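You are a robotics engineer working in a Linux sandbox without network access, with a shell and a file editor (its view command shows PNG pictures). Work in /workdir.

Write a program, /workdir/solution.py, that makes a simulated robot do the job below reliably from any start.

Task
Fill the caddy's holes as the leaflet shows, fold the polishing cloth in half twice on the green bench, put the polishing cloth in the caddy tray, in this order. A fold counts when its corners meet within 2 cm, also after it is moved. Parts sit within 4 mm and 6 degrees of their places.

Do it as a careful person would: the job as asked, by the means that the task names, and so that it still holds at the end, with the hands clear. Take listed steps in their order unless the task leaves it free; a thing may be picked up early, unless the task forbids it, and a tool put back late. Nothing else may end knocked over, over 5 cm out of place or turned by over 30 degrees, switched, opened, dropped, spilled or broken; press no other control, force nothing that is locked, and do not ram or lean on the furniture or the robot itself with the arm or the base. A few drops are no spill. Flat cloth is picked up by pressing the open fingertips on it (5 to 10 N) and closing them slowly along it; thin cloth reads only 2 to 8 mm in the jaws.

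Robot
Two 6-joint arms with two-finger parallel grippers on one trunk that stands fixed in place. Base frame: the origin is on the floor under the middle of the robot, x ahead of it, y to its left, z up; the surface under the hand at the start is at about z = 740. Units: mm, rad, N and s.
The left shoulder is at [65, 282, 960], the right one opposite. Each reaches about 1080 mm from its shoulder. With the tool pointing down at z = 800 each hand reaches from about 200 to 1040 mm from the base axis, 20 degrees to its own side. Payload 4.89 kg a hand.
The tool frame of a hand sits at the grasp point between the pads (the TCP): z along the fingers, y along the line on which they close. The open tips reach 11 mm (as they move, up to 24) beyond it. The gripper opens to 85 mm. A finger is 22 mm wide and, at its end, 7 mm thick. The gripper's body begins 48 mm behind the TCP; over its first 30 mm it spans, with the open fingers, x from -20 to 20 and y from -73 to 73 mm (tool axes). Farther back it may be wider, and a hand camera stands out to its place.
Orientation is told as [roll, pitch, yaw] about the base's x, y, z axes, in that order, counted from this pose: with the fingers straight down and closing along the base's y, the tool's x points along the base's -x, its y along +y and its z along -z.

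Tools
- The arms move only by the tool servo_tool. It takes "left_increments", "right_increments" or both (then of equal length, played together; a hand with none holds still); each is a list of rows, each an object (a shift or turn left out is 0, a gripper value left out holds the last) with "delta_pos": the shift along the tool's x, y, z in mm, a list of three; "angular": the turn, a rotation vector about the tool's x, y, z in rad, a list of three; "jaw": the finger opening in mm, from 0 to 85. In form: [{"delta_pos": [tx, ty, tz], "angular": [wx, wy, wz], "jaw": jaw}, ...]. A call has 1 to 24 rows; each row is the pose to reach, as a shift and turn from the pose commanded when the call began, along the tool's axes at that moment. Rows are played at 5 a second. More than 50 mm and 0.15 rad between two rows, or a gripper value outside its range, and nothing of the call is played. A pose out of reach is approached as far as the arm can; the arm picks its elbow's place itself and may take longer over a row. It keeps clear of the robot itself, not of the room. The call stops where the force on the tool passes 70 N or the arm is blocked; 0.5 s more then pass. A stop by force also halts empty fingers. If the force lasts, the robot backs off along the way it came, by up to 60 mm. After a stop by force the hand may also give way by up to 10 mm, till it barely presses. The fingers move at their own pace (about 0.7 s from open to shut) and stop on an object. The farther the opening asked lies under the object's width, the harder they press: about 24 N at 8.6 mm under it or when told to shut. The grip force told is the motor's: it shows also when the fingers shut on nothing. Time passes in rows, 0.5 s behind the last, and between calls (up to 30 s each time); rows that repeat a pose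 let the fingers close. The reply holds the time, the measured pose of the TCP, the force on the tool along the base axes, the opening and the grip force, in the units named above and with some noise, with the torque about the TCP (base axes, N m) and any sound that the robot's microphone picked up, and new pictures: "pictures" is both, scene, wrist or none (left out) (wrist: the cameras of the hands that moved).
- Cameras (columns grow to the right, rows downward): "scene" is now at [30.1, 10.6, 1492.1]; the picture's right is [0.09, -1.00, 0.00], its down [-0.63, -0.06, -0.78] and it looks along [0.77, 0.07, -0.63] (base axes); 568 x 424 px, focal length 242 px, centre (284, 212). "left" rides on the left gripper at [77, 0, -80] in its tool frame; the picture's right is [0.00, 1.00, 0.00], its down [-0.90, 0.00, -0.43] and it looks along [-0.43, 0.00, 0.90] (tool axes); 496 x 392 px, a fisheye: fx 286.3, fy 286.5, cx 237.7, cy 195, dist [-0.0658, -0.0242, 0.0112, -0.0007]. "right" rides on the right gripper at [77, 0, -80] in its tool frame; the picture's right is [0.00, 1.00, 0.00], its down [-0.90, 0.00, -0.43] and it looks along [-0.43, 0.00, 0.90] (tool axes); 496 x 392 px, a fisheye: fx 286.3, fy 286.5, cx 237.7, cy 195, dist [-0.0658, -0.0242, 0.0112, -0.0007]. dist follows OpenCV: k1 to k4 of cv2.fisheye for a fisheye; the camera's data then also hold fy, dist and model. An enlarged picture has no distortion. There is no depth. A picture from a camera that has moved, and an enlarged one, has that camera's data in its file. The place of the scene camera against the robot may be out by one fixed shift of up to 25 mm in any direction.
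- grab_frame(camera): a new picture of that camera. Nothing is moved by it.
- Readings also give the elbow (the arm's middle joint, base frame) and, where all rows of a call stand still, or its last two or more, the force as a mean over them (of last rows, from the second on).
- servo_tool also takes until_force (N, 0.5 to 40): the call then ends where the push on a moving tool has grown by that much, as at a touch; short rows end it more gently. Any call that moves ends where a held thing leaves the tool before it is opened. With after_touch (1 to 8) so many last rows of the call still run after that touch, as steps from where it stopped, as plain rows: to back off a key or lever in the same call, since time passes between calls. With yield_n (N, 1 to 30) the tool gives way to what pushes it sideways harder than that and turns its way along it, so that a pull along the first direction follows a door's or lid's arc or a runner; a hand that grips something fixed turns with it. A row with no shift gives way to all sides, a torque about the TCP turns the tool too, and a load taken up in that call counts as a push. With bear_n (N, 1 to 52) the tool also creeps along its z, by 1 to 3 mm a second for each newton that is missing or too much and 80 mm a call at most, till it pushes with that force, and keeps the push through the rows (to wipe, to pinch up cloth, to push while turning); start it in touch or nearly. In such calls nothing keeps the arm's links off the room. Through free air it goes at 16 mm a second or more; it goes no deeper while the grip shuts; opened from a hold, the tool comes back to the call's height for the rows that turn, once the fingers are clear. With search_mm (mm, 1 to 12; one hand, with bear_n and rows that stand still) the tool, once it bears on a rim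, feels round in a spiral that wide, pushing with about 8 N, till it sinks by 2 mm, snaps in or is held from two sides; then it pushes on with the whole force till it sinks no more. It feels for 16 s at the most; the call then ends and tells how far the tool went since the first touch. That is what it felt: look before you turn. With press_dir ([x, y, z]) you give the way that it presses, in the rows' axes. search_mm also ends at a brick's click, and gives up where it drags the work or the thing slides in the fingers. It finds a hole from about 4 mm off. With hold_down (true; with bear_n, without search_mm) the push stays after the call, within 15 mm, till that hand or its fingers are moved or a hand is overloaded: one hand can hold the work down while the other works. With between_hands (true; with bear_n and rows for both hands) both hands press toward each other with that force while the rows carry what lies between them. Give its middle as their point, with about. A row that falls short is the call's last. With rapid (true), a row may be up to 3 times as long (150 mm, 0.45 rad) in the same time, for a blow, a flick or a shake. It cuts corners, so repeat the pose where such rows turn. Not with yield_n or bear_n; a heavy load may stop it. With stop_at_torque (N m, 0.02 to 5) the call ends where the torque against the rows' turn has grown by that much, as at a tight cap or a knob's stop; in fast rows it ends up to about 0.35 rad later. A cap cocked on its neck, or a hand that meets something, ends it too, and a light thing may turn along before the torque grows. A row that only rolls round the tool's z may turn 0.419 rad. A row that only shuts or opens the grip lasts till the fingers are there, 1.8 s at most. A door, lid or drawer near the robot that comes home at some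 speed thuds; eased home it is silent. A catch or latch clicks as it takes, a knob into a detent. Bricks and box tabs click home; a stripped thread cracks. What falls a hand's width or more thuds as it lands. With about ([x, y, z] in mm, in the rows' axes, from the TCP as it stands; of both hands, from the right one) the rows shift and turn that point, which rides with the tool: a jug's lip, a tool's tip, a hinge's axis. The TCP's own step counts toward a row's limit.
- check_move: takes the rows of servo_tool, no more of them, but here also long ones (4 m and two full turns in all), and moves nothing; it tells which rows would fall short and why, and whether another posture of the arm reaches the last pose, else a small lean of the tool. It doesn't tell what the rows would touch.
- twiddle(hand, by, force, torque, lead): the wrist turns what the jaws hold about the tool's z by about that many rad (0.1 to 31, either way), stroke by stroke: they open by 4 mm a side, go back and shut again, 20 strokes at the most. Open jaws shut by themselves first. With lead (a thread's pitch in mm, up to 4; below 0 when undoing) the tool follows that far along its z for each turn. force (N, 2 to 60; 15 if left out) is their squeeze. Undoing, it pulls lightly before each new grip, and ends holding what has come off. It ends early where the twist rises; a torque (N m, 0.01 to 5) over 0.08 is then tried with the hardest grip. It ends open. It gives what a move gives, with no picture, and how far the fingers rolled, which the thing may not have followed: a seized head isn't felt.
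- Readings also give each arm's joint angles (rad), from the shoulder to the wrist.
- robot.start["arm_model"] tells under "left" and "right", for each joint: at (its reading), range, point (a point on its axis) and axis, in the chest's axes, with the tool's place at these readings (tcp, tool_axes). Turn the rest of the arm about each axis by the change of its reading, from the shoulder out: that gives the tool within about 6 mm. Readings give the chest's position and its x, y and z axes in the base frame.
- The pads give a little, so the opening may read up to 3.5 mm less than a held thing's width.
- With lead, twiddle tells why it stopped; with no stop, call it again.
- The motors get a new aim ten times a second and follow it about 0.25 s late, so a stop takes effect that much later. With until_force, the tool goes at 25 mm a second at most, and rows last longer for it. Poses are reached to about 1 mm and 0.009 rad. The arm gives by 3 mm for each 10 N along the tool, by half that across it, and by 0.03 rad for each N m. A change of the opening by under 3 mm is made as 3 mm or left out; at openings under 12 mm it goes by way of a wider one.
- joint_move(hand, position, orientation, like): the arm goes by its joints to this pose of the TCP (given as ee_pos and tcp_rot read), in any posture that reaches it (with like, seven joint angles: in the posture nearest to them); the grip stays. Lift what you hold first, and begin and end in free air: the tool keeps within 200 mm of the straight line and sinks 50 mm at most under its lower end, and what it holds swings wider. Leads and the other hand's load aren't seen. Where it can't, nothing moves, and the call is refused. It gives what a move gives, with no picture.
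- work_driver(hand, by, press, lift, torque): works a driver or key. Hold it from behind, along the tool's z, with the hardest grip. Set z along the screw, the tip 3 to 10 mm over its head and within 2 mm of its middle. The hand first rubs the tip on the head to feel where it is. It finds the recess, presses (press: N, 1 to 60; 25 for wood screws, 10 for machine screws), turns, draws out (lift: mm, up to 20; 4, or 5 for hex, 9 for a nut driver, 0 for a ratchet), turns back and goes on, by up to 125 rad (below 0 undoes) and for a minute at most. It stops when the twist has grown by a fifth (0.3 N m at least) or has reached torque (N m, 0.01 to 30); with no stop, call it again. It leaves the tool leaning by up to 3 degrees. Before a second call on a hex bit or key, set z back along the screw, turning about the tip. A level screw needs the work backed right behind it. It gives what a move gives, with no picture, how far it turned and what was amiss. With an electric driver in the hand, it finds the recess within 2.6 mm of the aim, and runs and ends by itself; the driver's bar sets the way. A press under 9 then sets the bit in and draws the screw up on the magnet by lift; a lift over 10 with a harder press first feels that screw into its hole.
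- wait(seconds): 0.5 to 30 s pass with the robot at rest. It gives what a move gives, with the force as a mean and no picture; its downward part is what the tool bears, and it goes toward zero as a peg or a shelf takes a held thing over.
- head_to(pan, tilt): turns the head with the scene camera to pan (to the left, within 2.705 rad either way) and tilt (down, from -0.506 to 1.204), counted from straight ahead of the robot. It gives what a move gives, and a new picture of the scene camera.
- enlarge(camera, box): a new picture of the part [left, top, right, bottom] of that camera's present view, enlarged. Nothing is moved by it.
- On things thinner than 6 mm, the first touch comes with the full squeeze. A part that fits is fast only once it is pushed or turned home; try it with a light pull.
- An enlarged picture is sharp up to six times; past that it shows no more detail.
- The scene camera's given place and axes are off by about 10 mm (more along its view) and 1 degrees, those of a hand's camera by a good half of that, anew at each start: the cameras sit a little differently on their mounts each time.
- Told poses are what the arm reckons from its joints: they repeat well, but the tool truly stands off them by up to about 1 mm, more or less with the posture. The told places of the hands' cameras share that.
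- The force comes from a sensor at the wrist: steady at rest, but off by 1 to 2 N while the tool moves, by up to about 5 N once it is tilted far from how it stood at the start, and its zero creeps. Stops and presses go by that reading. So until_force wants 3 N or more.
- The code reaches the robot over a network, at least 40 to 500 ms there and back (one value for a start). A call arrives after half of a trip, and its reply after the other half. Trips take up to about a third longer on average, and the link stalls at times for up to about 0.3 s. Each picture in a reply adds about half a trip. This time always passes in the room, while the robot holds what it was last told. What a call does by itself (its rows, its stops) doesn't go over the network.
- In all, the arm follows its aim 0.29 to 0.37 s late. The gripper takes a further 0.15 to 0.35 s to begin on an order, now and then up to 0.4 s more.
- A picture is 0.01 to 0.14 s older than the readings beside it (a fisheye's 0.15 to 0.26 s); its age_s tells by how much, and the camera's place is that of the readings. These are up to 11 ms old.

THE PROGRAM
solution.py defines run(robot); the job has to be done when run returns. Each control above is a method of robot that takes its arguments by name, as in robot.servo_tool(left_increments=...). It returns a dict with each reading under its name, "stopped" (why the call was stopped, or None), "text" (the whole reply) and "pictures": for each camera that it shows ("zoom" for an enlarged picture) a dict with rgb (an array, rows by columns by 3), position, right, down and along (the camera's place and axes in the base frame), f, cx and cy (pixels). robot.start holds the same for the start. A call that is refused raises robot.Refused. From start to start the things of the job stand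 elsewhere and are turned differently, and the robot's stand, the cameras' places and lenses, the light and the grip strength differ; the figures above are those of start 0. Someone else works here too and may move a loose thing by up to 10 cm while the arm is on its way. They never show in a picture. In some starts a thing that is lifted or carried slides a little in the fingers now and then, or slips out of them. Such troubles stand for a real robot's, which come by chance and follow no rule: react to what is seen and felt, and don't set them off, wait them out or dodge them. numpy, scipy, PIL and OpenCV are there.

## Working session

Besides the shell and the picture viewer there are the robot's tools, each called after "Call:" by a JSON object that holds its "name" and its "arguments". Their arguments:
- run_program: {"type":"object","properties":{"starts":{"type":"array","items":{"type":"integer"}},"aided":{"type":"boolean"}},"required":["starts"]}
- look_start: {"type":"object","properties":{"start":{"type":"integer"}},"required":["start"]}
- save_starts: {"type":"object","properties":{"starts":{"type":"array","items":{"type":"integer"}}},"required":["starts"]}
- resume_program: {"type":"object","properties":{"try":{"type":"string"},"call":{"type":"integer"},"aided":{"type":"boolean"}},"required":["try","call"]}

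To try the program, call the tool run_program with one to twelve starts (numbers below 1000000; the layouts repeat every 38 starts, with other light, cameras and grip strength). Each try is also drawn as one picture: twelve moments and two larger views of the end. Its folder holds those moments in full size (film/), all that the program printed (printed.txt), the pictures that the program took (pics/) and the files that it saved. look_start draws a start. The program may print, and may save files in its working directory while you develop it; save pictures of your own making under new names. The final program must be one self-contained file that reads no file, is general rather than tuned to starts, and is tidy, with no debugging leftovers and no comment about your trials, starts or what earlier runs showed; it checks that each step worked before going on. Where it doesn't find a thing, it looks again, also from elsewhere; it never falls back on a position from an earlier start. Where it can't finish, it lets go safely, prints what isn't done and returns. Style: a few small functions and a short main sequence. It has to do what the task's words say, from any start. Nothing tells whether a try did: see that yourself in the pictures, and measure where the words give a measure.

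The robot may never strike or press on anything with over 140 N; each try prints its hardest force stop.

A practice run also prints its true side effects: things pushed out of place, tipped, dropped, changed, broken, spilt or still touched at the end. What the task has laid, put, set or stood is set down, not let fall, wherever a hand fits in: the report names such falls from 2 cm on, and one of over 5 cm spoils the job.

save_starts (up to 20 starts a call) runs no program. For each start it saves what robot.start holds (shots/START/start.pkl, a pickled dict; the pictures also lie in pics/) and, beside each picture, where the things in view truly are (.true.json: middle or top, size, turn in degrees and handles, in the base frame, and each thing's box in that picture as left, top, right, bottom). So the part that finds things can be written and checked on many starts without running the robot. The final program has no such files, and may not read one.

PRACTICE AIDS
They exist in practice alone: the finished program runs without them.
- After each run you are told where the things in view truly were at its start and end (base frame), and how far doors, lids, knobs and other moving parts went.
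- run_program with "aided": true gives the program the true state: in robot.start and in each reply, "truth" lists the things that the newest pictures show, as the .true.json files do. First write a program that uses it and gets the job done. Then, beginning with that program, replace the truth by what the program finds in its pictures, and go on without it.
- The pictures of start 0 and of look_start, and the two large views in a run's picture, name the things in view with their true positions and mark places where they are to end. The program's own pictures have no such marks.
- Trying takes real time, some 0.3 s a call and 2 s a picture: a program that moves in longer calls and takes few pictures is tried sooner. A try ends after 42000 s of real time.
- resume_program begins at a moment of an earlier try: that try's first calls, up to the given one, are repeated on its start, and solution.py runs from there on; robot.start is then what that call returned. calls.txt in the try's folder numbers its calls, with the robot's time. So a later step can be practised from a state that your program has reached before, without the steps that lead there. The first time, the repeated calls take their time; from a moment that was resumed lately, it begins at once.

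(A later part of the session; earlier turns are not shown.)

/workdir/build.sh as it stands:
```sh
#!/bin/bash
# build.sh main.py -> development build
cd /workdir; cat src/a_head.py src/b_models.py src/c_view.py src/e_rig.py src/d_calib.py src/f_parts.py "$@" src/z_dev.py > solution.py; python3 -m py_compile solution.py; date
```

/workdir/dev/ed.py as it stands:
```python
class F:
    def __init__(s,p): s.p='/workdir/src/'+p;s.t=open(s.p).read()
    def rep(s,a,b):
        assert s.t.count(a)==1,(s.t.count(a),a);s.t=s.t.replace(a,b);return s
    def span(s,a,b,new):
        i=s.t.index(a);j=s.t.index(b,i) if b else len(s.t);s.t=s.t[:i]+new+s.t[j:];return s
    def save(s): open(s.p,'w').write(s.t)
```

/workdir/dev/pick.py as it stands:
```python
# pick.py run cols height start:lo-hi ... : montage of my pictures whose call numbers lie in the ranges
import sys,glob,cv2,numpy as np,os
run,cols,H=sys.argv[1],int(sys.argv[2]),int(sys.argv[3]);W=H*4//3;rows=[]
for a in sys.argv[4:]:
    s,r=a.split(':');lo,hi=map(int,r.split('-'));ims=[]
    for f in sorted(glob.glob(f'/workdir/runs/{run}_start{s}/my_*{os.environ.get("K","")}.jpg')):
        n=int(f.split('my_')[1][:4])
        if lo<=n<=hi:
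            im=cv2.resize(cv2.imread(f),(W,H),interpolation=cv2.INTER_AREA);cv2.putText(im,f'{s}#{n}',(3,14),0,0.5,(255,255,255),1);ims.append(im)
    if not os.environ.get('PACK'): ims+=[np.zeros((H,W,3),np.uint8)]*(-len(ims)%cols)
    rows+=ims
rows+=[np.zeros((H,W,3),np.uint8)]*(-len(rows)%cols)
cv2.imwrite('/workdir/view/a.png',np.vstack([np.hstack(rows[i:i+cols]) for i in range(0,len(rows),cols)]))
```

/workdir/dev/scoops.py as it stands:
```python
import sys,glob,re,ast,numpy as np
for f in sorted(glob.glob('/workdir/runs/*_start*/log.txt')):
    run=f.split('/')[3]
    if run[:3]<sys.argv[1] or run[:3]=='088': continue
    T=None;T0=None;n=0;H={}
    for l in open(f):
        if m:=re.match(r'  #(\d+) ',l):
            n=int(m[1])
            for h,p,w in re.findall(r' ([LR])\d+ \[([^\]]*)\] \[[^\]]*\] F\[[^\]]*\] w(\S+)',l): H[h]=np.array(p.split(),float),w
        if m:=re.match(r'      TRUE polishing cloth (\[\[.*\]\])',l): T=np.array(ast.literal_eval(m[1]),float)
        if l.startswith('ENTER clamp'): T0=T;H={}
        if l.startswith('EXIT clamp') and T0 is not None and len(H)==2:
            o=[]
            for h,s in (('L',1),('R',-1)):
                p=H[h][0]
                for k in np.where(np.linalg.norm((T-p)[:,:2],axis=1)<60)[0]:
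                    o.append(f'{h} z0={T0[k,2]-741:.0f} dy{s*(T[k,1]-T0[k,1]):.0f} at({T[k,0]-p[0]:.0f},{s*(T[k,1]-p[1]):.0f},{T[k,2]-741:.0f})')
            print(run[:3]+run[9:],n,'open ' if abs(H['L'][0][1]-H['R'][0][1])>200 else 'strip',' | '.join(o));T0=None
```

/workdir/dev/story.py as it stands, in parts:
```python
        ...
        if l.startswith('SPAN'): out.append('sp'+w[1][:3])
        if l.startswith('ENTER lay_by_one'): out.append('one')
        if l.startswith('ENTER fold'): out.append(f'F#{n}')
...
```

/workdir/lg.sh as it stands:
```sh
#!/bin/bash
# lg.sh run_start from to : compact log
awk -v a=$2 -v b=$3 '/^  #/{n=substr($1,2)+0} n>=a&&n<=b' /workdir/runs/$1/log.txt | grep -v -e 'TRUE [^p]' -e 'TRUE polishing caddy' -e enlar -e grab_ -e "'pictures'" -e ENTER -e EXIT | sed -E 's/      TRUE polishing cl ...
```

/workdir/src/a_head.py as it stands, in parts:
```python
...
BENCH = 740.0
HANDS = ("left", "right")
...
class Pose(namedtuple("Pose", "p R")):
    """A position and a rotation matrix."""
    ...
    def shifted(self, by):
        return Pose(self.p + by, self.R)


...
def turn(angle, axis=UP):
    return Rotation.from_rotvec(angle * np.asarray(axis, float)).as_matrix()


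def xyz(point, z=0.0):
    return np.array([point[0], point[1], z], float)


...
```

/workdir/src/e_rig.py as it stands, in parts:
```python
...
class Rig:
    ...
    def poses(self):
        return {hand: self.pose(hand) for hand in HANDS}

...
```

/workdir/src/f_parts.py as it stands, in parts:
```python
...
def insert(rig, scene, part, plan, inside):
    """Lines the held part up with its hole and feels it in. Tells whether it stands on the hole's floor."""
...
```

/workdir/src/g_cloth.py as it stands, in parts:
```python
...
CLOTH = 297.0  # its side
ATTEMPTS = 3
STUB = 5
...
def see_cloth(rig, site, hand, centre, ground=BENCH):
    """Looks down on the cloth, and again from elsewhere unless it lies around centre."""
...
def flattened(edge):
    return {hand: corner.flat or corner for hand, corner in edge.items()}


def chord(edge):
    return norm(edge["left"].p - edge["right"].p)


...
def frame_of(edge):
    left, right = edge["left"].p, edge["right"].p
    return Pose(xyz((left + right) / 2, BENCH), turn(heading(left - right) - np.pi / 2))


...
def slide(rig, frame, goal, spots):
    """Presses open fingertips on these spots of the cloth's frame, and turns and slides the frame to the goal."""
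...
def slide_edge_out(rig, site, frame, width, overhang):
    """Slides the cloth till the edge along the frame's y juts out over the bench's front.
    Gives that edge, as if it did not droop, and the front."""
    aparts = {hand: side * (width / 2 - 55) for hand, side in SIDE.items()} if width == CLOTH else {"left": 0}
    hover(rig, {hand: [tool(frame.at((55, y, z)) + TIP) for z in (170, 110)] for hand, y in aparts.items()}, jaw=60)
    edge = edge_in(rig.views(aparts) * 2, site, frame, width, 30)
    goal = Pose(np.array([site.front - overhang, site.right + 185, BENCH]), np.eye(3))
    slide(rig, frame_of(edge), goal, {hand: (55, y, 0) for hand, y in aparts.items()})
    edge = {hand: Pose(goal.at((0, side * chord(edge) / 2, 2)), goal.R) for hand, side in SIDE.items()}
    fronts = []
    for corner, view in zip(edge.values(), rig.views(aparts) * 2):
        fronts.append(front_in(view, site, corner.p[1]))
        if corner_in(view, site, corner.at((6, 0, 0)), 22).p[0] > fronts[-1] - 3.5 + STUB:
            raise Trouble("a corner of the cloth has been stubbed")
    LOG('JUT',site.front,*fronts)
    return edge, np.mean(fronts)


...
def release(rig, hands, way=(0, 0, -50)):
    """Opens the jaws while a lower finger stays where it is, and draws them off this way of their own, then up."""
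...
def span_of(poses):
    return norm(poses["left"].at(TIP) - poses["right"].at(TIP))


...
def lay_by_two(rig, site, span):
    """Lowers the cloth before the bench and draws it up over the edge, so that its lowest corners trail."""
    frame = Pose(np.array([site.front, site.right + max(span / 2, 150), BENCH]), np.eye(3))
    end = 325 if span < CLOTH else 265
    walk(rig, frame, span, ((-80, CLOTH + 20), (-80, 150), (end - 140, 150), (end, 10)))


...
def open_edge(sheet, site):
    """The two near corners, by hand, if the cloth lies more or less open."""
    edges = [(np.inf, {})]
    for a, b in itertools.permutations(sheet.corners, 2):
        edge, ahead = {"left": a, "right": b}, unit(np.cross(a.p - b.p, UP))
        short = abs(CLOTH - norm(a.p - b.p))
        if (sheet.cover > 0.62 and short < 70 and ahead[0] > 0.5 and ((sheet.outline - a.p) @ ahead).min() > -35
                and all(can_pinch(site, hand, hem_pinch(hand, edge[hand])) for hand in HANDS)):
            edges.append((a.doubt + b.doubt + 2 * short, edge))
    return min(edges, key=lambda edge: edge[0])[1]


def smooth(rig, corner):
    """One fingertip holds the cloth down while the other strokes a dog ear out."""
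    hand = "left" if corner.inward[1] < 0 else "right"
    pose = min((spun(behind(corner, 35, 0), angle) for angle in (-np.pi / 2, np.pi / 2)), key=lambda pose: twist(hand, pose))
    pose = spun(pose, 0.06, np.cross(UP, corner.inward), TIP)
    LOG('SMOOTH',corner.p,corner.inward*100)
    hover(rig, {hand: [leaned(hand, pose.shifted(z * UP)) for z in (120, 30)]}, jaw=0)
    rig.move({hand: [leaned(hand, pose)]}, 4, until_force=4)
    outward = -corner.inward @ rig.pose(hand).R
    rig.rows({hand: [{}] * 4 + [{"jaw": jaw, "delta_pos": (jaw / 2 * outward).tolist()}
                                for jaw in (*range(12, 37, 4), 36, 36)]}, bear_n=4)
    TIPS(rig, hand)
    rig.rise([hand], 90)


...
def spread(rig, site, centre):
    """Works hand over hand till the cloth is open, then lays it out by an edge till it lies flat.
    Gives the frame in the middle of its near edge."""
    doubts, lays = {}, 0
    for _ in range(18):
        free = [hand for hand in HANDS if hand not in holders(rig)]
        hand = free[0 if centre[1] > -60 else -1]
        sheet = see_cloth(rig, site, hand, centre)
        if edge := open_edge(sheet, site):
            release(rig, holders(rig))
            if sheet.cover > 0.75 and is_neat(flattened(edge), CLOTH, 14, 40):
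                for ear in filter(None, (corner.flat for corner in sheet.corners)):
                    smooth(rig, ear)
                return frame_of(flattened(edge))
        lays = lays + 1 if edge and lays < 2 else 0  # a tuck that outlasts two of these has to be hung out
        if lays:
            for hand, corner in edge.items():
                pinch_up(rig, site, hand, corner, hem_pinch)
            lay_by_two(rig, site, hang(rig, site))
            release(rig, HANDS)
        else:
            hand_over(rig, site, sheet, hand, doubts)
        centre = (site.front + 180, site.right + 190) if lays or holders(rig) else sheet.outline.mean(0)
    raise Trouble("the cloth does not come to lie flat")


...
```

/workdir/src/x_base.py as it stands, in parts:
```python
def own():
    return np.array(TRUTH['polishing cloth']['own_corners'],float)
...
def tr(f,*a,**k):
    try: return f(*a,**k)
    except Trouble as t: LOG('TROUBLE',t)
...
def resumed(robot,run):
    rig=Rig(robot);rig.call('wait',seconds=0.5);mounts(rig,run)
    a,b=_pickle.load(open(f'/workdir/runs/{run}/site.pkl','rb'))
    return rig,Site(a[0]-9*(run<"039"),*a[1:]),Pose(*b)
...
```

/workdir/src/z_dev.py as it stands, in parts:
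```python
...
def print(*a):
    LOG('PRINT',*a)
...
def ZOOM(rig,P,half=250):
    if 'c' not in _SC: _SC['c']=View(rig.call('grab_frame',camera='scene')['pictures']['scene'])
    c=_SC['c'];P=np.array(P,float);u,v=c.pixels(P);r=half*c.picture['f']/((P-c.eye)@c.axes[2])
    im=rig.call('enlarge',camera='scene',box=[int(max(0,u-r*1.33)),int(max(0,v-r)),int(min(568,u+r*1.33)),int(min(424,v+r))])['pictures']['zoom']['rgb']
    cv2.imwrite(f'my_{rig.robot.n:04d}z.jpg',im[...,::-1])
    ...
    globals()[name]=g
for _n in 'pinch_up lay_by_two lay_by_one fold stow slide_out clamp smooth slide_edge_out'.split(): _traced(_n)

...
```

```bash
cd /workdir; python3 dev/scoops.py 097; ./lg.sh 097_start20 9 70 | cut -c1-150 | head -90;  PACK=1 K='[t]' python3 dev/pick.py 097 6 160 20:0-120
```

```text
09720 26 open  L z0=11 dy3 at(14,13,6) | R z0=0 dy9 at(15,8,4)
09720 71 strip L z0=-1 dy1 at(3,9,13) | L z0=-4 dy0 at(7,11,10)
  #9 L4 [619 301 867] a13 w59 R4 [619 113 866] a12 w59 
   T 568,354,752 | 589,72,741 | 850,90,744 | 724,321,743
CLOSE [571.  352] (570,355) d38 off[  2. 158.]
CLOSE [571.   62] (576,70) d7 off[ 13. 274.]
JUT 578 578 578
  #11 check t=None/57  left hand would fall short: row 2,3,4,5,6,7,8 (row 2: joint 4 at its end (1 is at the shoulder); short by 30 mm and 0.157 rad; 
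  #12 check t=None/58  left hand would fall short: row 2 (row 2: joint 4 at its end (1 is at the shoulder); short by 9.0 mm and 0.035 rad; another pos
  #13 check t=None/58  every row is in reach
TILT 1.1
  #14 L18 [579 384 900] [ 29  -6 -93] w70 R18 [579 31 901] [-29  -6  94] w70 
  #15 L6 [556 283 751] [ 63  -3 -96] w70 
  #16 L24 [573 317 781] [ 63  -3 -96] w70 
   T 574,355,755 | 589,72,741 | 850,90,744 | 724,321,743
  #17 L7 [573 344 781] [ 63  -3 -96] w70 
   T 575,354,757 | 589,72,741 | 850,90,744 | 724,321,743
  #19 R8 [545 131 748] [-80  -1  97] w70 
  #20 R24 [562 97 780] [-81  -1  97] w70 
   T 575,354,757 | 573,64,743 | 850,90,744 | 724,321,743
  #21 R7 [562 71 780] [-81  -1  97] w70 
   T 575,354,757 | 567,63,745 | 850,90,744 | 724,321,743
  #23 L21 [552 344 753] [ 63  -3 -96] w1.7 R21 [548 70 747] [-80  -1  97] w1.7 
   T 566,357,747 | 564,63,745 | 850,90,744 | 724,321,743
  #24 L3 [552 344 753] [ 63  -3 -96] w1.7 R3 [548 70 747] [-80  -1  97] w1.7 
  #27 L19 [601 316 1091] [  0  -7 -90] w1.7 R19 [602 48 1090] [ 0 -7 90] w1.7 
   T 601,330,1076 | 603,41,1076 | 611,46,783 | 593,326,787
   T 601,330,1076 | 603,41,1076 | 623,45,783 | 614,325,787
   T 601,330,1076 | 602,41,1076 | 611,44,783 | 612,324,786
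  #30 L24 [715 368 978] [   0   -7 -120] w1.7 R24 [580 134 979] [ 0 -7 60] w1.7 
   T 721,379,964 | 577,128,964 | 575,150,670 | 563,432,731
  #31 L13 [854 289 917] [   0   -7 -120] w1.7 R13 [718 54 918] [ 0 -7 60] w1.7 
   T 861,300,903 | 715,48,903 | 610,105,741 | 743,358,744
CLOSE [757 359] (741,356) d18 off[  3. 133.]
CLOSE [608 102] (610,106) d0 off[  1. 119.]
FREE [-12 137   2. ] [  -0.1 -145.     2. ]
NEAT 282 17 0.0
  #33 L10 [771 334 817] [  34   -6 -121] w1.7 R10 [645 94 816] [-34  -6  66] w1.7 
   T 783,342,806 | 649,84,804 | 610,105,741 | 743,358,744
   T 784,342,806 | 649,84,805 | 610,105,741 | 743,358,744
CLOSE [743 362] (743,356) d10 off[ 2. 43.]
CLOSE [607.   99] (611,104) d0 off[ 1. 44.]
FREE [  2.5 141   2. ] [   0.8 -142    2. ]
NEAT 283 10 0.0
  #35 L8 [731 354 770] [  52   -5 -123] w1.7 R8 [605 114 771] [-52  -4  67] w1.7 
   T 747,360,762 | 612,103,763 | 609,106,741 | 742,358,744
   T 747,360,763 | 612,103,763 | 609,106,741 | 742,358,744
  #38 L2 [731 354 770] [  52   -5 -123] w11 R2 [605 114 771] [-52  -4  67] w11 
   T 751,357,763 | 611,104,759 | 609,106,741 | 743,358,744
  #39 L4 [736 351 777] [  52   -5 -123] w29 R4 [610 111 779] [-52  -4  67] w30 
   T 753,356,762 | 613,102,757 | 609,106,741 | 743,358,744
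  #40 L9 [754 388 878] [  52   -5 -123] w29 R9 [590 77 879] [-52  -4  67] w30 
   T 745,359,756 | 613,100,744 | 609,106,741 | 743,359,744
FOLDED 297 0,146,16 | 4,-145,4 | -2,-141,1 | -2,145,4
  #41 L23 [756 192 1172] [ 0  6 -8] w29 R23 [540 -520 1121] a0 w30 
SHEET 0.5 (873,297) d7 (733,36) d11 (744,361) d41 (611,105) d54
OBLONG 0.51 1.01 0.5 0.97 151 300
  #43 L13 [741 199 784] a31 w59 R13 [539 -520 1119] a0 w60 
  #44 L9 [741 199 760] a31 F[0.3 1.0 0.4] w59 {'until_force': 4}
  #45 L8 [741 199 760] a31 F[-0.2 1.2 5.3] w60 {'bear_n': 5}
  #46 L8 [759 205 759] a-31 F[0.1 0.8 3.5] w59 {'bear_n': 5}
   T 898,282,756 | 609,268,742 | 611,272,741 | 897,285,744
  #47 L4 [758 205 868] a-31 w59 
   T 898,282,756 | 608,268,742 | 611,272,741 | 897,285,744
  #48 L7 [753 206 1172] [ 0  3 -6] w59 R7 [540 -519 1119] a0 w60 
SHEET 0.5 (616,128) d9 (910,141) d12 (902,284) d24 (610,270) d36
OBLONG 0.51 1.01 0.5 0.97 151 299
  #50 L8 [665 201 873] a0 w59 R8 [540 -520 1120] a-1 w60 
CLOSE [604 272] (611,269) d12 off[3. 3.]
CLOSE [612 124] (617,127) d2 off[141. 145.]
FREE [ 5.8 70  2. ] [  4.  -71   2. ]
NEAT 142 12 2.28
  #52 L5 [669 200 784] a1 w59 R5 [539 -519 1120] a0 w60 
  #53 L9 [668 200 760] a1 F[0.5 0.8 0.7] w59 {'until_force': 4}
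   T 898,282,756 | 608,268,743 | 611,272,742 | 897,285,744
  #54 L8 [668 200 760] a1 F[1.6 0.7 3.9] w59 {'bear_n': 5}
  #55 L9 [613 207 760] a-1 F[1.9 1.0 3.4] w59 {'bear_n': 5}
   T 848,279,757 | 556,279,741 | 559,283,739 | 850,281,744
  #56 L4 [612 208 867] a-1 w59 
   T 848,279,757 | 556,279,740 | 559,282,737 | 849,281,744
CLOSE [563.  278] (559,279) d11 off[3. 3.]
CLOSE [563.  136] (557,142) d12 off[137. 140.]
JUT 578 578 578
  #58 check t=None/413  left hand would fall short: row 2,3,4,5,6,7,8 (row 2: joint 4 at its end (1 is at the shoulder); short by 26 mm and 0.14 rad; 
  #59 check t=None/414  left hand would fall short: row 2 (row 2: joint 4 at its end (1 is at the shoulder); short by 9.0 mm and 0.035 rad; another po
  #60 check t=None/414  every row is in reach
TILT 1.1
  #61 L19 [570 309 901] [ 29  -6 -93] w70 R19 [568 104 900] [-29  -6  94] w70 
  #62 L6 [548 270 750] [ 63  -3 -96] w70 
  #63 L18 [574 269 781] [ 63  -3 -96] w70 
   T 848,279,757 | 558,279,754 | 560,282,752 | 849,281,744
   T 848,279,757 | 558,279,754 | 560,282,751 | 849,281,744
```

View /workdir/view/a.png

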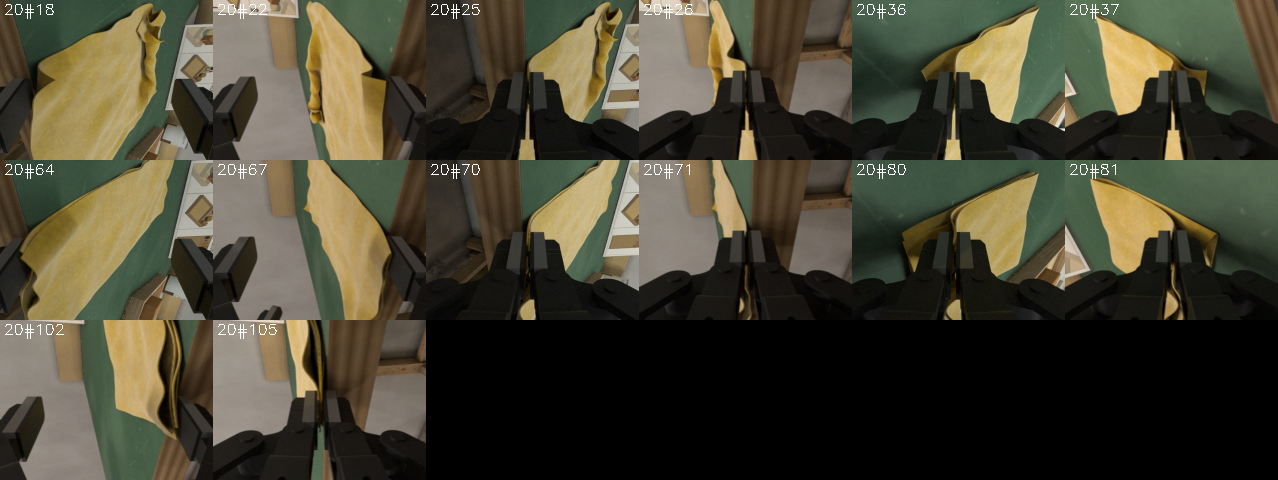

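```bash
cd /workdir; sed -i '/^STUB = /d; s/> fronts\[-1\] - 3.5 + STUB:/> fronts[-1] - 2:/' src/g_cloth.py; python3 dev/story.py 091; PACK=1 K='[sz]' python3 dev/pick.py 091 7 150 71:130-480
```

```text
20: 
   SITE#95(578,23) s.2 l0 one s.36 r? s.54 r1x r1 sp255 s.57 l? s.49 r0 s.35 l?w3 sp255 s.59 r3 s.29 l3 s.39 s.39 one s.48 r1 s.44 l0x l2w3 sp240 s.33 one s.25 s.25 s.26 l? one s.49 r1 s.43 r2w36 r2 s.76 n(290,0,19) F#332 n(290,0,9) n(284,15,0) n(285,11,0) fold<15 21> s.5 s.5 slide<15 22> F#377 n(140,0,6) n(143,0,27) n(145,39,12) fold<30> s.27 s.26 slide<30> stow<32> s.25 STOWED#443:77.
21: 
   SITE#121(578,-90) s.19 l2 one s.41 r0 s.38 l3 s.93 n(290,10,0) F#177 n(292,0,25) n(288,0,0) n(287,0,8) fold<4 6> s.5 s.5 slide<4 6> F#221 n(143,0,6) n(142,10,21) n(143,3,12) fold<9> s.26 s.26 slide<9> stow<9> s.24 STOWED#287:84.
31: 
   SITE#121(627,-65) s.2 l0 one s.31 r2 s.31 l1 l1 sp254 s.82 n(292,13,35) F#180 n(293,0,23) n(284,3,1) n(282,0,3) fold<1 9> s.5 s.5 slide<2 7> F#224 n(142,0,1) n(145,26,28) n(145,4,10) fold<15> s.25 s.26 slide<14> stow<12> s.24 STOWED#290:98.
44: [#59 stopped in row 5 (left hand): the held thi] (reach#66) [#70 the hand met something on its way down to ] (reach#75) [#80 the beeswax jar is not where it was] [#100 stopped in row 24 (left hand): the held th] [#115 stopped in row 7 (right hand): the held th] 
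   SITE#162(527,-58) s.18 l2 one s.49 r? s.47 r3 s.93 n(293,35,12) F#208 n(293,24,5) n(289,0,0) n(289,0,0) fold<12 5> s.5 s.5 slide<13 5> F#252 n(146,0,0) n(141,0,8) n(137,6,19) fold<11> s.26 s.26 slide<15> stow<9> s.24 STOWED#319:86.
51: (thud#60) [#60 stopped in row 15 (left hand): the held th] [#115 stopped in row 7 (left hand): the held thi] [#126 the hand met something on its way down to ] 
   SITE#173(527,42) s.23 l0 one s.45 r? s.4 r3 s.83 n(294,0,11) F#229 n(288,40,0) (reach#248) n(291,1,0) n(291,0,0) fold<13 1> s.5 s.5 slide<13 1> F#273 n(144,2,0) n(140,0,23) n(142,0,1) fold<20> s.26 s.26 slide<20> stow<14> s.24 STOWED#340:77.
54: [#54 the beeswax jar is not where it was] 
   SITE#130(577,-90) s.26 l0 one s.44 r? s.57 r1w19 r1x r1 sp254 s.66 L3 R2w3 s.88 n(284,23,6) F#206 n(285,17,0) n(284,0,23) n(287,0,10) fold<4 2> s.5 s.5 slide<4 2> F#250 n(142,6,4) n(144,0,24) n(144,23,2) fold<12> s.26 s.26 slide<11> stow<13> s.24 STOWED#317:80.
66: 
   SITE#105(526,-19) s.21 l0 one s.34 r2 s.42 l1 s.91 n(293,29,28) F#151 n(292,22,12) n(288,0,1) n(287,0,0) fold<3 6> s.5 s.5 slide<2 7> F#195 n(142,0,0) n(146,0,22) n(143,20,6) fold<9> s.26 s.26 slide<11> stow<11> s.24 STOWED#261:82.
71: [#53 the hand met something on its way down to ] (thud#69) [#69 stopped in row 9 (left hand): the held thi] 
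   SITE#131(578,-45) s.21 l0 one s.53 r? s.49 r1 sp254 s.59 l2 s.78 r? s.45 l1 sp253 s.56 r3 sp254 s.39 l2 sp255 s.74 L1 R0 s.77 n(261,11,7) L2 R3 s.78 n(247,11,17) l1 one s.37 r? s.48 l2 l2 sp255 s.55 l1 s.4 r2 sp255 s.61 l? s.46 r1 sp254 s.51 l2 sp254 [#419 the cloth does not come to lie flat] 
   SITE#425(578,-45) s.51 l?w8 one s.32 s.32 r2 s.49 l1 sp255 s.79 n(288,28,0) F#480 n(287,22,0) n(283,8,5) n(282,4,1) fold<15 10> s.5 s.5 slide<13 11> F#524 n(144,0,1) n(172,23,32) [#550 the cloth's edge does not lie flat] 
   SITE#560(578,-45) s.54 l0 one s.37 r? s.45 r1w3 sp254 s.52 l3 s.33 s.32 r2 sp255 s.77 n(285,1,17) F#639 n(285,0,5) n(277,10,4) n(274,3,4) [#668 the cloth's edge does not lie flat] [#675 Not done: the cloth does not lie folded in]
```

View /workdir/view/a.png

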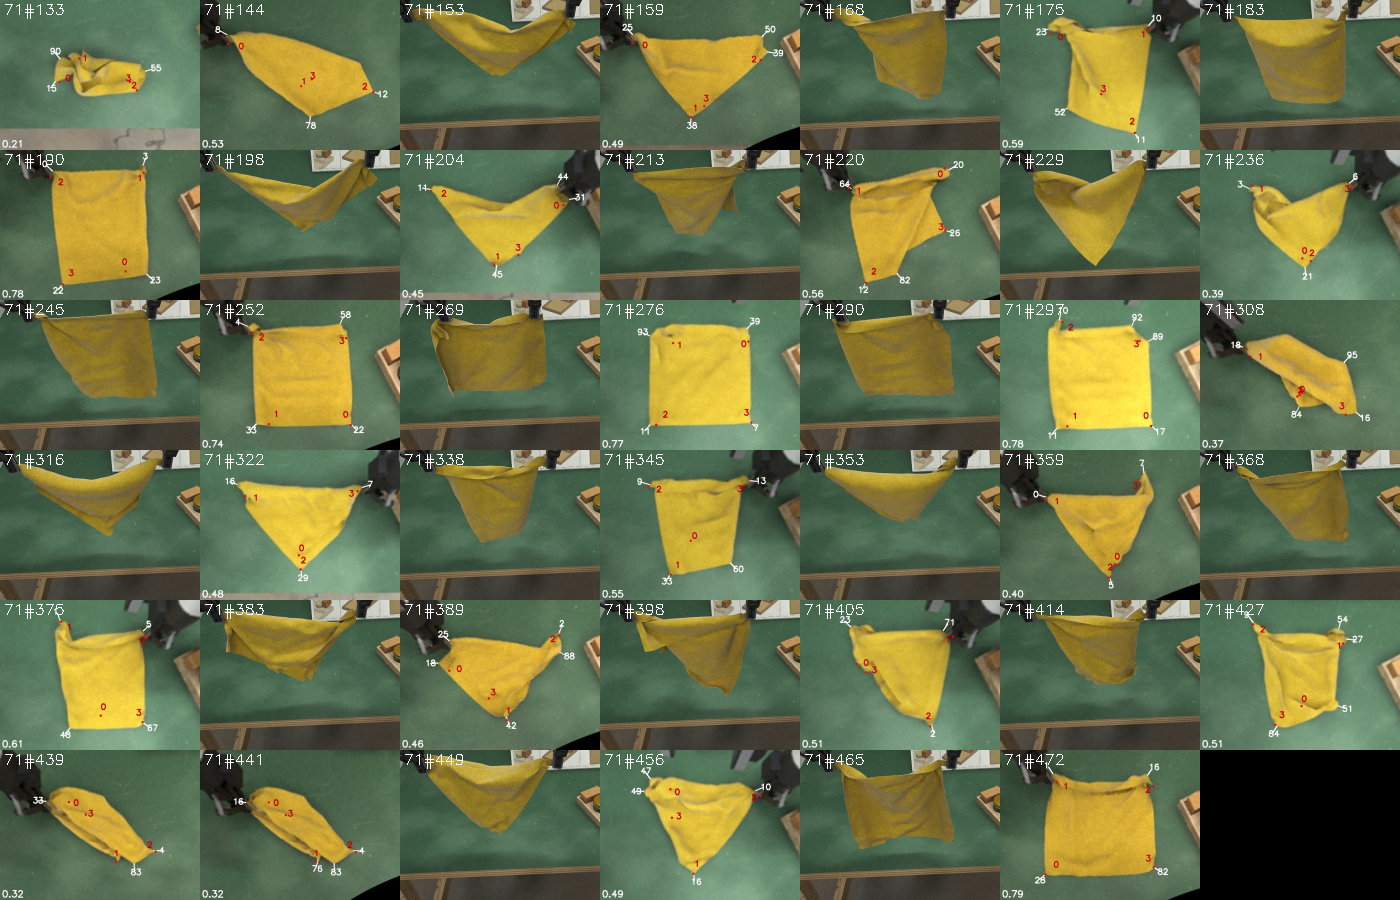

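```bash
cd /workdir; ./lg.sh 091_start71 176 192 | cut -c1-160; cat > src/x1.py <<'E'
def run(robot):
    rig,site,caddy=resumed(robot,'091_start71')
    ZOOM(rig, (site.front + 20, site.right + 165, BENCH + 170), 190)
    lay_by_two(rig,site,span_of(rig.poses()))
    release(rig,HANDS)
    sheet=see_cloth(rig,site,'left',(site.front+180,site.right+190))
    _b.print(own().tolist())
    c=xyz(sheet.outline.mean(0),BENCH);fr=Pose(c,np.eye(3))
    slide(rig,fr,fr.shifted((0,150,0)),{'left':(0,60,0)})
    sheet=see_cloth(rig,site,'left',c+(0,150,0))
    _b.print(own().tolist())
E
./build.sh src/g_cloth.py src/x_base.py src/x1.py
```

```text
  #176 L9 [675 40 848] a31 w29 
   T 895,236,766 | 904,-18,756 | 636,15,741 | 737,104,741
CLOSE [637  16] (637,15) d0 off[  1. 134.]
  #178 L4 [640 17 797] a32 w43 
   T 895,236,766 | 903,-18,756 | 636,15,741 | 737,104,741
  #179 L7 [640 17 768] a32 F[0.7 1.1 0.1] w43 {'until_force': 6}
   T 895,236,766 | 904,-18,756 | 636,15,741 | 737,104,741
  #180 L18 [640 17 763] a32 F[-1.1 0.5 8.2] w1.2 {'bear_n': 7}
   T 895,236,766 | 903,-18,756 | 641,17,741 | 737,104,741
  #181 L2 [640 17 765] a32 w1.2 
   T 895,236,766 | 903,-18,756 | 641,17,743 | 737,104,741
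  #182 L20 [602 249 1090] [  0  -7 -90] w0.9 R20 [604 -19 1090] [ 0 -7 90] w1.2 
   T 653,59,829 | 604,-10,1071 | 603,245,1067 | 618,217,790
   T 657,52,830 | 604,-10,1071 | 603,245,1068 | 619,218,791
  #184 L24 [862 239 814] [  0  -7 -90] w0.9 R24 [862 -29 815] [-1 -7 90] w1.2 
   T 638,47,741 | 863,-20,795 | 863,236,791 | 598,206,741
  #185 L2 [902 240 774] [  0  -7 -90] w0.9 R2 [902 -28 776] [-2 -7 90] w1.2 
   T 658,41,741 | 903,-20,756 | 903,236,752 | 624,205,741
  #186 R2 [902 -28 776] [-2 -7 90] w11 
   T 658,41,741 | 915,-6,767 | 903,236,752 | 624,205,741
  #187 R4 [903 -28 776] [-2 -7 90] w30 
  #188 R9 [900 -36 926] [-7 -8 91] w30 
   T 658,41,741 | 915,-6,767 | 903,236,751 | 624,205,741
  #189 R9 [678 99 1162] [ 0 -9 30] w30 
   T 658,41,741 | 915,-6,767 | 903,236,752 | 624,205,741
SHEET 0.78 (936,-3) d3 (920,232) d0 (650,-14) d23 (625,206) d22
  #191 R8 [679 20 848] a48 w30 
   T 658,41,741 | 915,-6,767 | 903,236,751 | 624,205,741
CLOSE [650 -13] (651,-13) d19 off[ 54. 219.]
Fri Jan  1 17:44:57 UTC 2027
```

Call:
{"name": "resume_program", "arguments": {"try": "091_start71", "call": 182, "aided": true}}

```text
start 71: the program ran to its end; ended at 470 s after 17 calls; force stops 0; side effects: none; picture: runs/098_start71/film.png
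truly, at the start (base frame, mm): polishing caddy middle [817.0, -279.0, 754.0], turned 28.0 degrees; shellac bottle middle [936.0, -46.0, 798.0], turned -141.0 degrees; oil dropper middle [935.0, 207.0, 791.0], turned -112.0 degrees; beeswax jar middle [915.0, 118.0, 767.0], turned -149.0 degrees; cork block middle [940.0, 326.0, 762.0], turned 138.0 degrees; polishing cloth middle [721.0, 162.0, 757.0], its own corners [[699.0, 260.0, 741.0], [760.0, 208.0, 743.0], [677.0, 58.0, 742.0], [699.0, 76.0, 777.0]], 22% lying open; green bench top [928.0, -20.0, 740.0], turned -90.0 degrees; caddy tray top [835.0, -314.0, 746.0], turned 28.0 degrees
truly, at the end (base frame, mm): polishing caddy middle [816.0, -280.0, 754.0], turned 28.0 degrees; shellac bottle middle [697.0, -220.0, 804.0], turned -143.0 degrees; oil dropper middle [737.0, -197.0, 797.0], turned -115.0 degrees; beeswax jar middle [787.0, -172.0, 773.0], turned -179.0 degrees; cork block middle [840.0, -146.0, 768.0], turned -153.0 degrees; polishing cloth middle [783.0, 229.0, 742.0], its own corners [[666.0, 147.0, 741.0], [938.0, 112.0, 741.0], [909.0, 391.0, 751.0], [624.0, 347.0, 741.0]], 91% lying open; green bench top [928.0, -20.0, 740.0], turned -90.0 degrees; caddy tray top [834.0, -314.0, 746.0], turned 28.0 degrees
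[[660.0, 39.0, 741.0], [915.0, -9.0, 767.0], [908.0, 240.0, 751.0], [624.0, 203.0, 741.0]]
[[666.0, 147.0, 741.0], [938.0, 112.0, 741.0], [909.0, 391.0, 751.0], [624.0, 347.0, 741.0]]
real 95
```

```bash
cd /workdir; ls runs | tail -3; ./lg.sh 098_start71 0 100 | cut -c1-150; PACK=1 K='[sz]' python3 dev/pick.py 098 3 300 71:0-100
```

```text
096_start20
097_start20
098_start71
   T 653,59,829 | 604,-10,1071 | 603,245,1067 | 618,217,790
  #1 wait t=432/5 {'seconds': 0.5}
   T 655,67,832 | 604,-10,1071 | 603,245,1068 | 624,218,791
   T 653,70,832 | 604,-10,1071 | 603,245,1068 | 625,218,791
   T 649,75,833 | 604,-10,1071 | 603,245,1068 | 623,220,791
  #4 L24 [863 238 813] [  0  -7 -90] w0.9 R24 [863 -30 815] [-1 -7 90] w1.2 
   T 638,46,741 | 864,-21,795 | 864,235,791 | 598,205,741
  #5 L2 [903 238 773] [  0  -7 -90] w0.9 R2 [904 -30 776] [-2 -7 90] w1.2 
   T 660,39,741 | 905,-21,757 | 903,235,751 | 624,203,741
  #6 L2 [903 238 773] [  0  -7 -90] w11 R2 [904 -30 775] [-2 -7 91] w11 
   T 659,39,741 | 915,-9,767 | 902,236,762 | 624,203,741
  #7 L4 [903 238 773] [  0  -7 -90] w29 R4 [903 -30 775] [-2 -7 91] w29 
   T 660,39,741 | 915,-9,767 | 908,240,751 | 624,203,741
  #8 L9 [903 243 923] [  0  -7 -90] w29 R9 [899 -36 926] [-7 -8 91] w29 
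  #9 L15 [753 145 1171] [  0   3 -11] w29 R15 [540 -519 1119] a0 w29 
SHEET 0.79 (932,-13) d3 (913,241) d8 (650,-20) d16 (624,201) d24
  #11 L13 [784 164 785] a0 w60 R13 [539 -520 1120] a0 w60 
  #12 L9 [782 164 759] a0 F[0.7 0.8 1.7] w60 {'until_force': 4}
   T 659,39,741 | 915,-9,767 | 908,240,751 | 624,203,741
  #13 L8 [783 164 759] a0 F[-0.5 1.6 6.1] w60 {'bear_n': 5}
   T 660,39,741 | 915,-9,767 | 908,240,751 | 624,203,741
  #14 L22 [783 314 759] a0 F[0.1 -1.1 4.6] w60 {'bear_n': 5}
   T 666,147,741 | 938,112,741 | 910,390,751 | 624,347,741
  #15 L4 [783 315 867] a0 w60 
   T 666,147,741 | 938,112,741 | 909,391,751 | 624,347,741
  #16 L7 [778 252 1172] [ 0  3 -3] w60 R7 [539 -520 1119] a0 w60 
SHEET 0.91 (913,392) d4 (935,108) d18 (625,347) d25 (656,109) d59
```

View /workdir/view/a.png

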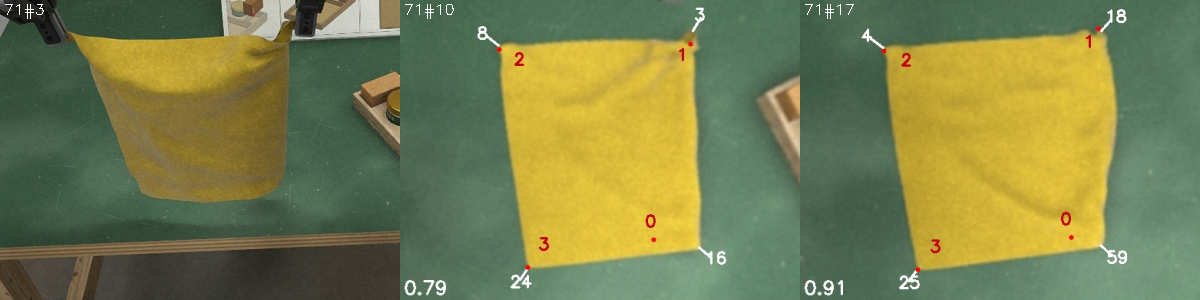

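```bash
cd /workdir; for r in $(ls runs | cut -c1-3 | sort -u | awk '$1>=70 && $1<=87'); do n=$(ls -d runs/${r}_* | wc -l); [ $n -ge 3 ] && python3 dev/story.py $r 2>/dev/null | grep SITE | sed -E 's/F#.*//; s/ sp2[0-9]+//g; s/ +SITE#[0-9]+//' | sed "s/^/$r /" | cut -c1-260; done
```

```text
070 (527,-63) s.17 l0 one s.36 r?w4 s.48 r3 s.9 n(290,19,28) L1 R2 n(286,12,0) n(287,21,0) s.48 s.48 slide<26 10> s.49 R? s.26 ob(.54,.56,.88) [#240 the cloth does not lie neatly folded] 
070 (527,-63) s.26 l? one s.27 s.27 r?w3 r? s.52 r0w30 r0 s.52 l3 l3 s.21 l2 l2 one s.23 s.23 r3w16 r3 s.45 l1w34 l1 s.34 s.34 r3w30 r3 s.24 s.24 l?w3 s.2 s.19 r3w9 s.23 s.22 l? s.38 r3w21 r3 s.58 l? s.58 r? s.52 l3 s.47 (reach#495) (reach#497) (reach#498) (re
070 (526,-90) s.28 l3w3 one s.51 r1 r1 s.46 l0 l0 s.66 r2 r2 r2w3 s.43 l3 s.79 n(293,7,16) L0 R1 n(284,2,3) n(284,0,4) s.42 s.43 slide<7 10> s.43 R? R?w3 R? s.24 s.24 s.24 slide<33> stow<35> s.24 STOWED#306:82.
070 (579,103) s.18 l2w3 l3w11 one s.27 s.27 one s.29 s.29 one s.29 s.29 one s.29 s.29 one s.29 s.29 one s.29 s.29 one s.29 s.29 one s.29 s.29 one s.29 s.29 one s.29 s.29 one s.29 s.29 one s.29 s.29 one s.29 s.29 one s.29 s.29 one s.29 s.29 one s.29 s.29 one s.
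070 (579,103) s.32 l?w3 one s.41 s.41 one s.35 one s.36 one s.36 one s.35 one s.36 one s.36 one s.35 one s.35 one s.35 one s.35 one s.35 one s.35 one s.35 one s.35 one s.35 one s.35 one [#336 the cloth does not come to lie flat] [#338 Not done: the cloth does 
070 (577,-90) s.19 l0 one s.43 r?w3 [#170 stopped in row 14 (right hand): the held t] one 
070 (577,-90) s.53 l2 one s.43 r?w3 s.46 r3 r3 s.82 n(277,84,16) L1 L1 R0 R0 s.83 n(291,8,64) L2 R3w4 s.88 n(275,69,13) l1w3 l1w3 one s.42 r2w3 s.63 l0 s.46 l1w3 s.41 l0 l0 s.32 r3 s.71 L1 L1 R2 R2w4 s.74 L0 R3 R3 s.79 n(243,69,22) l? one s.37 r0w10 s.39 l3 l3
070 (528,25) s.15 l0 one s.32 r2 s.43 r3 s.88 n(293,37,7) L1w2 R2w2 n(288,8,0) n(287,6,0) s.46 s.46 slide<20 9> s.46 R? R? s.26 s.26 s.26 slide<38> stow<39> s.26 ob(.57,.52,.87) [#262 the cloth does not lie neatly folded] 
070 (529,25) s.26 r2 one s.41 l?w2 l?w2 s.5 l3 s.91 n(288,39,29) L0w3 L0 R1 R? n(286,0,11) n(284,0,5) s.38 ob(.41,1.01,.91) [#349 the cloth does not lie neatly folded] [#351 Not done: the cloth does not lie folded in]
070 (577,-90) s.17 l0w30 l0 one s.45 r2 r2 s.37 l3 s.91 n(290,24,1) L0 R1 n(285,0,2) n(286,0,0) s.41 s.4 s.4 slide<15 18> s.39 R? s.22 ob(.51,.5,.88) [#272 the cloth does not lie neatly folded] 
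070 (577,-90) s.22 l?w3 one s.24 s.24 one s.24 s.24 one s.24 s.24 one s.23 s.23 one s.24 s.23 one s.24 s.24 one s.24 s.24 one s.24 s.24 one s.23 s.23 one s.24 s.23 one s.24 s.23 one s.23 s.23 one s.24 s.23 one s.23 s.23 one s.24 s.23 one s.24 s.23 one s.24 s.2
079 (528,-90) s.18 l0 one s.51 r? s.48 r1 s.52 l? s.49 r0 s.36 l1 s.77 n(291,8,34) 
079 (528,-90) s.98 n(289,25,13) 
079 (526,-90) s.19 l0 one s.29 r2 s.41 l1x l1 s.81 n(292,39,29) 
079 (526,-90) s.5 l0 one s.38 r2 s.45 l1 s.86 n(294,4,29) 
079 (528,-90) s.18 l0 one s.41 r2 s.31 l3 s.89 n(290,18,30) 
079 (528,-90) s.51 l? one s.35 r3 s.61 l0 s.66 r? s.58 l3 s.52 r0w30 r0 s.77 n(232,34,19) L2x L2 R1 R1 s.71 L3x L3 R0 s.67 l1 one [#459 stopped in row 16 (left hand): the held th] [#461 Not done: the cloth does not lie folded in]
079 (578,-90) s.27 l0 one s.48 r? s.48 r1x r1w2 s.64 L3 R2 s.86 n(284,7,0) 
079 (526,-90) s.19 l0w36 l0 one s.35 r2 s.38 l1 s.38 r2 s.45 l? s.35 l3 s.8 n(290,26,0) 
079 (526,-90) s.99 n(288,32,0) 
079 (529,-90) s.19 l2 one s.37 r0 s.31 l3 s.84 n(262,28,24) L2w5 R1 s.78 n(261,23,14) L3 R0 s.89 n(291,0,19) 
079 (529,-90) s.5 l3 one s.51 r0 s.53 r3x r3 s.71 L1 R0 s.83 n(292,0,4) 
079 (528,-90) s.2 l2w40 l2 one s.38 r0 s.41 r3 s.61 l?w3 s.42 r2w31 r2 s.35 l3 s.84 n(289,9,25) 
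079 (527,-90) s.5 l0 one s.41 r1 s.49 r2w42 r2 s.39 l1 s.78 n(287,0,4) 
079 (527,-86) s.2 l2 one s.4 r? s.43 r3 s.04 s.07 s.78 [#156 the cloth is out of reach] 
079 (527,-86) s.04 [#163 the cloth is out of reach] [#165 Not done: the cloth does not lie folded in]
079 (527,-90) s.19 l0w28 l0 one s.51 r? s.51 r1 s.62 l? s.47 r0 s.35 l1w9 s.67 L2w8 R3 s.74 L1w5 R0 s.82 n(288,17,14) 
079 (527,-90) s.98 n(286,0,14) 
079 (627,-64) s.2 l0 one s.32 r2 s.32 r1 s.56 l2 s.62 L3 R0w8 s.67 L2 R1w3 s.74 l3 l3 one s.45 r1 s.45 l0 s.81 n(245,0,22) L3 R0 s.72 L2 R1 s.65 l3x l3 one s.38 r1 s.49 r2 s.69 l? s.54 r3 s.49 l2 s.55 r? [#424 the cloth does not come to lie flat] 
079 (627,-63) s.38 l3 one s.43 r1 s.47 l0 s.49 s.5 l? one s.37 r1 s.55 l0x l0 s.55 r? s.42 l1 s.4 r0w8 s.7 L2 L2 R3 s.81 n(289,20,0) 
082 (528,-90) s.18 l0 one s.53 r? s.47 r1 s.6 l3 s.36 r2 s.81 n(291,30,7) 
082 (528,-90) s.18 l0 one s.37 r? s.37 r3 s.5 l?w3 s.32 r0 s.31 l3 s.85 n(292,12,31) 
082 (528,-90) s.99 n(294,2,9) 
082 (528,-90) s.52 l1 one s.49 r? s.56 r3 s.77 n(283,8,9) L1 R2w3 s.85 n(290,0,4) 
082 (527,-85) s.16 l0 one s.37 r? s.44 r1 s.71 L3 R2 s.98 n(292,6,3) 
082 (528,136) s.2 l2 one s.44 r? s.49 r1 s.82 n(291,22,13) 
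082 (519,136) s.93 l2w43 l2 one s.39 r? s.44 r1 s.74 L3 R0 s.93 n(293,2,3) 
082 (524,136) s.9 l0w3 one s.43 r2w37 r2 s.36 l3 s.9 n(287,27,2) 
082 (519,136) s.93 l2w33 l2 one s.42 r?w3 s.37 r1 s.36 l2 s.48 r? s.41 r3 s.73 L1x L1 R0 s.85 n(292,0,0) 
082 (577,22) s.2 l0 one s.31 r? s.51 r1 s.59 l2w29 l2 s.79 r? s.5 l1 s.51 one s.48 r3 r3 s.44 l0 s.4 one s.19 s.19 s.2 l?w5 one [#239 CRASH Traceback (most recent call last):]
082 (528,-90) s.19 l2 one s.43 r? s.67 L3 R0 s.98 n(291,26,28) 
082 (526,-85) s.2 l2 one s.33 r? s.4 r1 r1 s.8 n(297,3,20) 
082 (578,-26) s.19 l0 one s.38 r2 s.42 l1 s.88 n(289,40,28) 
082 (527,-90) s.18 l0 one s.43 r? s.44 r1 r1 s.67 l3x l3 s.4 r2x r0 s.36 l3 s.4 r1 s.28 l3 s.4 r2 s.81 n(286,20,27) 
082 (526,-90) s.98 n(287,0,0) 
```

```bash
cd /workdir; python3 - <<'E'
import sys;sys.path.insert(0,'dev')
from ed import F
f=F('g_cloth.py')
f.rep("sheet.cover > 0.62 and short < 70 and","sheet.cover > 0.58 and short < 100 and")
f.rep('''def smooth(rig, corner):''','''def swivel(rig, site, sheet, edge):
    """Turns the cloth till its right side can be taken as well as its near edge, and looks again."""
    frame = Pose(xyz(sheet.outline.mean(0), BENCH), frame_of(edge).R)
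    goal = Pose(np.array([site.front + 250, site.right + 240, BENCH]), turn(-np.pi / 4))
    slide(rig, frame, goal, {"left": (0, 0, 0)})
    return see_cloth(rig, site, "left", goal.p)


def smooth(rig, corner):''')
f.rep('''                return frame_of(flattened(edge))
        lays = lays + 1 if edge and lays < 2 else 0  # a tuck that outlasts two of these has to be hung out
''','''                return frame_of(flattened(edge))
            if chord(edge) < CLOTH - 28:  # a side that is tucked under falls open only when the cloth hangs by a side
                sheet = swivel(rig, site, sheet, edge)
                edge = open_edge(sheet, site)
        lays = lays + 1 if edge and lays < 3 else 0  # a tuck that outlasts three of these has to be hung out
''')
f.save()
E
sed -i "s/smooth slide_edge_out'/smooth slide_edge_out swivel'/" src/z_dev.py
sed -i "s/        if l.startswith('ENTER lay_by_one'): out.append('one')/&\n        if l.startswith('ENTER swivel'): out.append('SWIVEL')/" dev/story.py
cat > src/x1.py <<'E'
def run(robot):
    rig,site,caddy=resumed(robot,'091_start71')
    lay_by_two(rig,site,span_of(rig.poses()))
    release(rig,['right'])
    tr(spread,rig,site,(site.front+180,site.right+190))
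E
sed -i 's/    for _ in range(18):/    for _ in range(ROUNDS):/; s/^ATTEMPTS = 3/ATTEMPTS = 3\nROUNDS = 4/' src/g_cloth.py
./build.sh src/g_cloth.py src/x_base.py src/x1.py
```

```text
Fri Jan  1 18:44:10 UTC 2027
```

Call:
{"name": "resume_program", "arguments": {"try": "091_start71", "call": 182, "aided": true}}

```text
start 71: the program ran to its end; ended at 583 s after 68 calls; force stops 0; side effects: none; picture: runs/099_start71/film.png
truly, at the start (base frame, mm): polishing caddy middle [817.0, -279.0, 754.0], turned 28.0 degrees; shellac bottle middle [936.0, -46.0, 798.0], turned -141.0 degrees; oil dropper middle [935.0, 207.0, 791.0], turned -112.0 degrees; beeswax jar middle [915.0, 118.0, 767.0], turned -149.0 degrees; cork block middle [940.0, 326.0, 762.0], turned 138.0 degrees; polishing cloth middle [721.0, 162.0, 757.0], its own corners [[699.0, 260.0, 741.0], [760.0, 208.0, 743.0], [677.0, 58.0, 742.0], [699.0, 76.0, 777.0]], 22% lying open; green bench top [928.0, -20.0, 740.0], turned -90.0 degrees; caddy tray top [835.0, -314.0, 746.0], turned 28.0 degrees
truly, at the end (base frame, mm): polishing caddy middle [816.0, -280.0, 754.0], turned 28.0 degrees; shellac bottle middle [697.0, -220.0, 804.0], turned -143.0 degrees; oil dropper middle [737.0, -197.0, 797.0], turned -115.0 degrees; beeswax jar middle [787.0, -172.0, 773.0], turned -179.0 degrees; cork block middle [840.0, -146.0, 768.0], turned -153.0 degrees; polishing cloth middle [797.0, 108.0, 743.0], its own corners [[659.0, 254.0, 745.0], [664.0, -34.0, 745.0], [901.0, -40.0, 743.0], [891.0, 245.0, 742.0]], 84% lying open; green bench top [928.0, -20.0, 740.0], turned -90.0 degrees; caddy tray top [834.0, -314.0, 746.0], turned 28.0 degrees
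real 312
```

```bash
cd /workdir; python3 dev/story.py 099; PACK=1 K='[sz]' python3 dev/pick.py 099 4 240 71:0-100
```

```text
71: s.78 n(220,22,26) SWIVEL s.83 L0 R1w5 s.72 L3x L3 R2 s.86 n(287,34,11)
```

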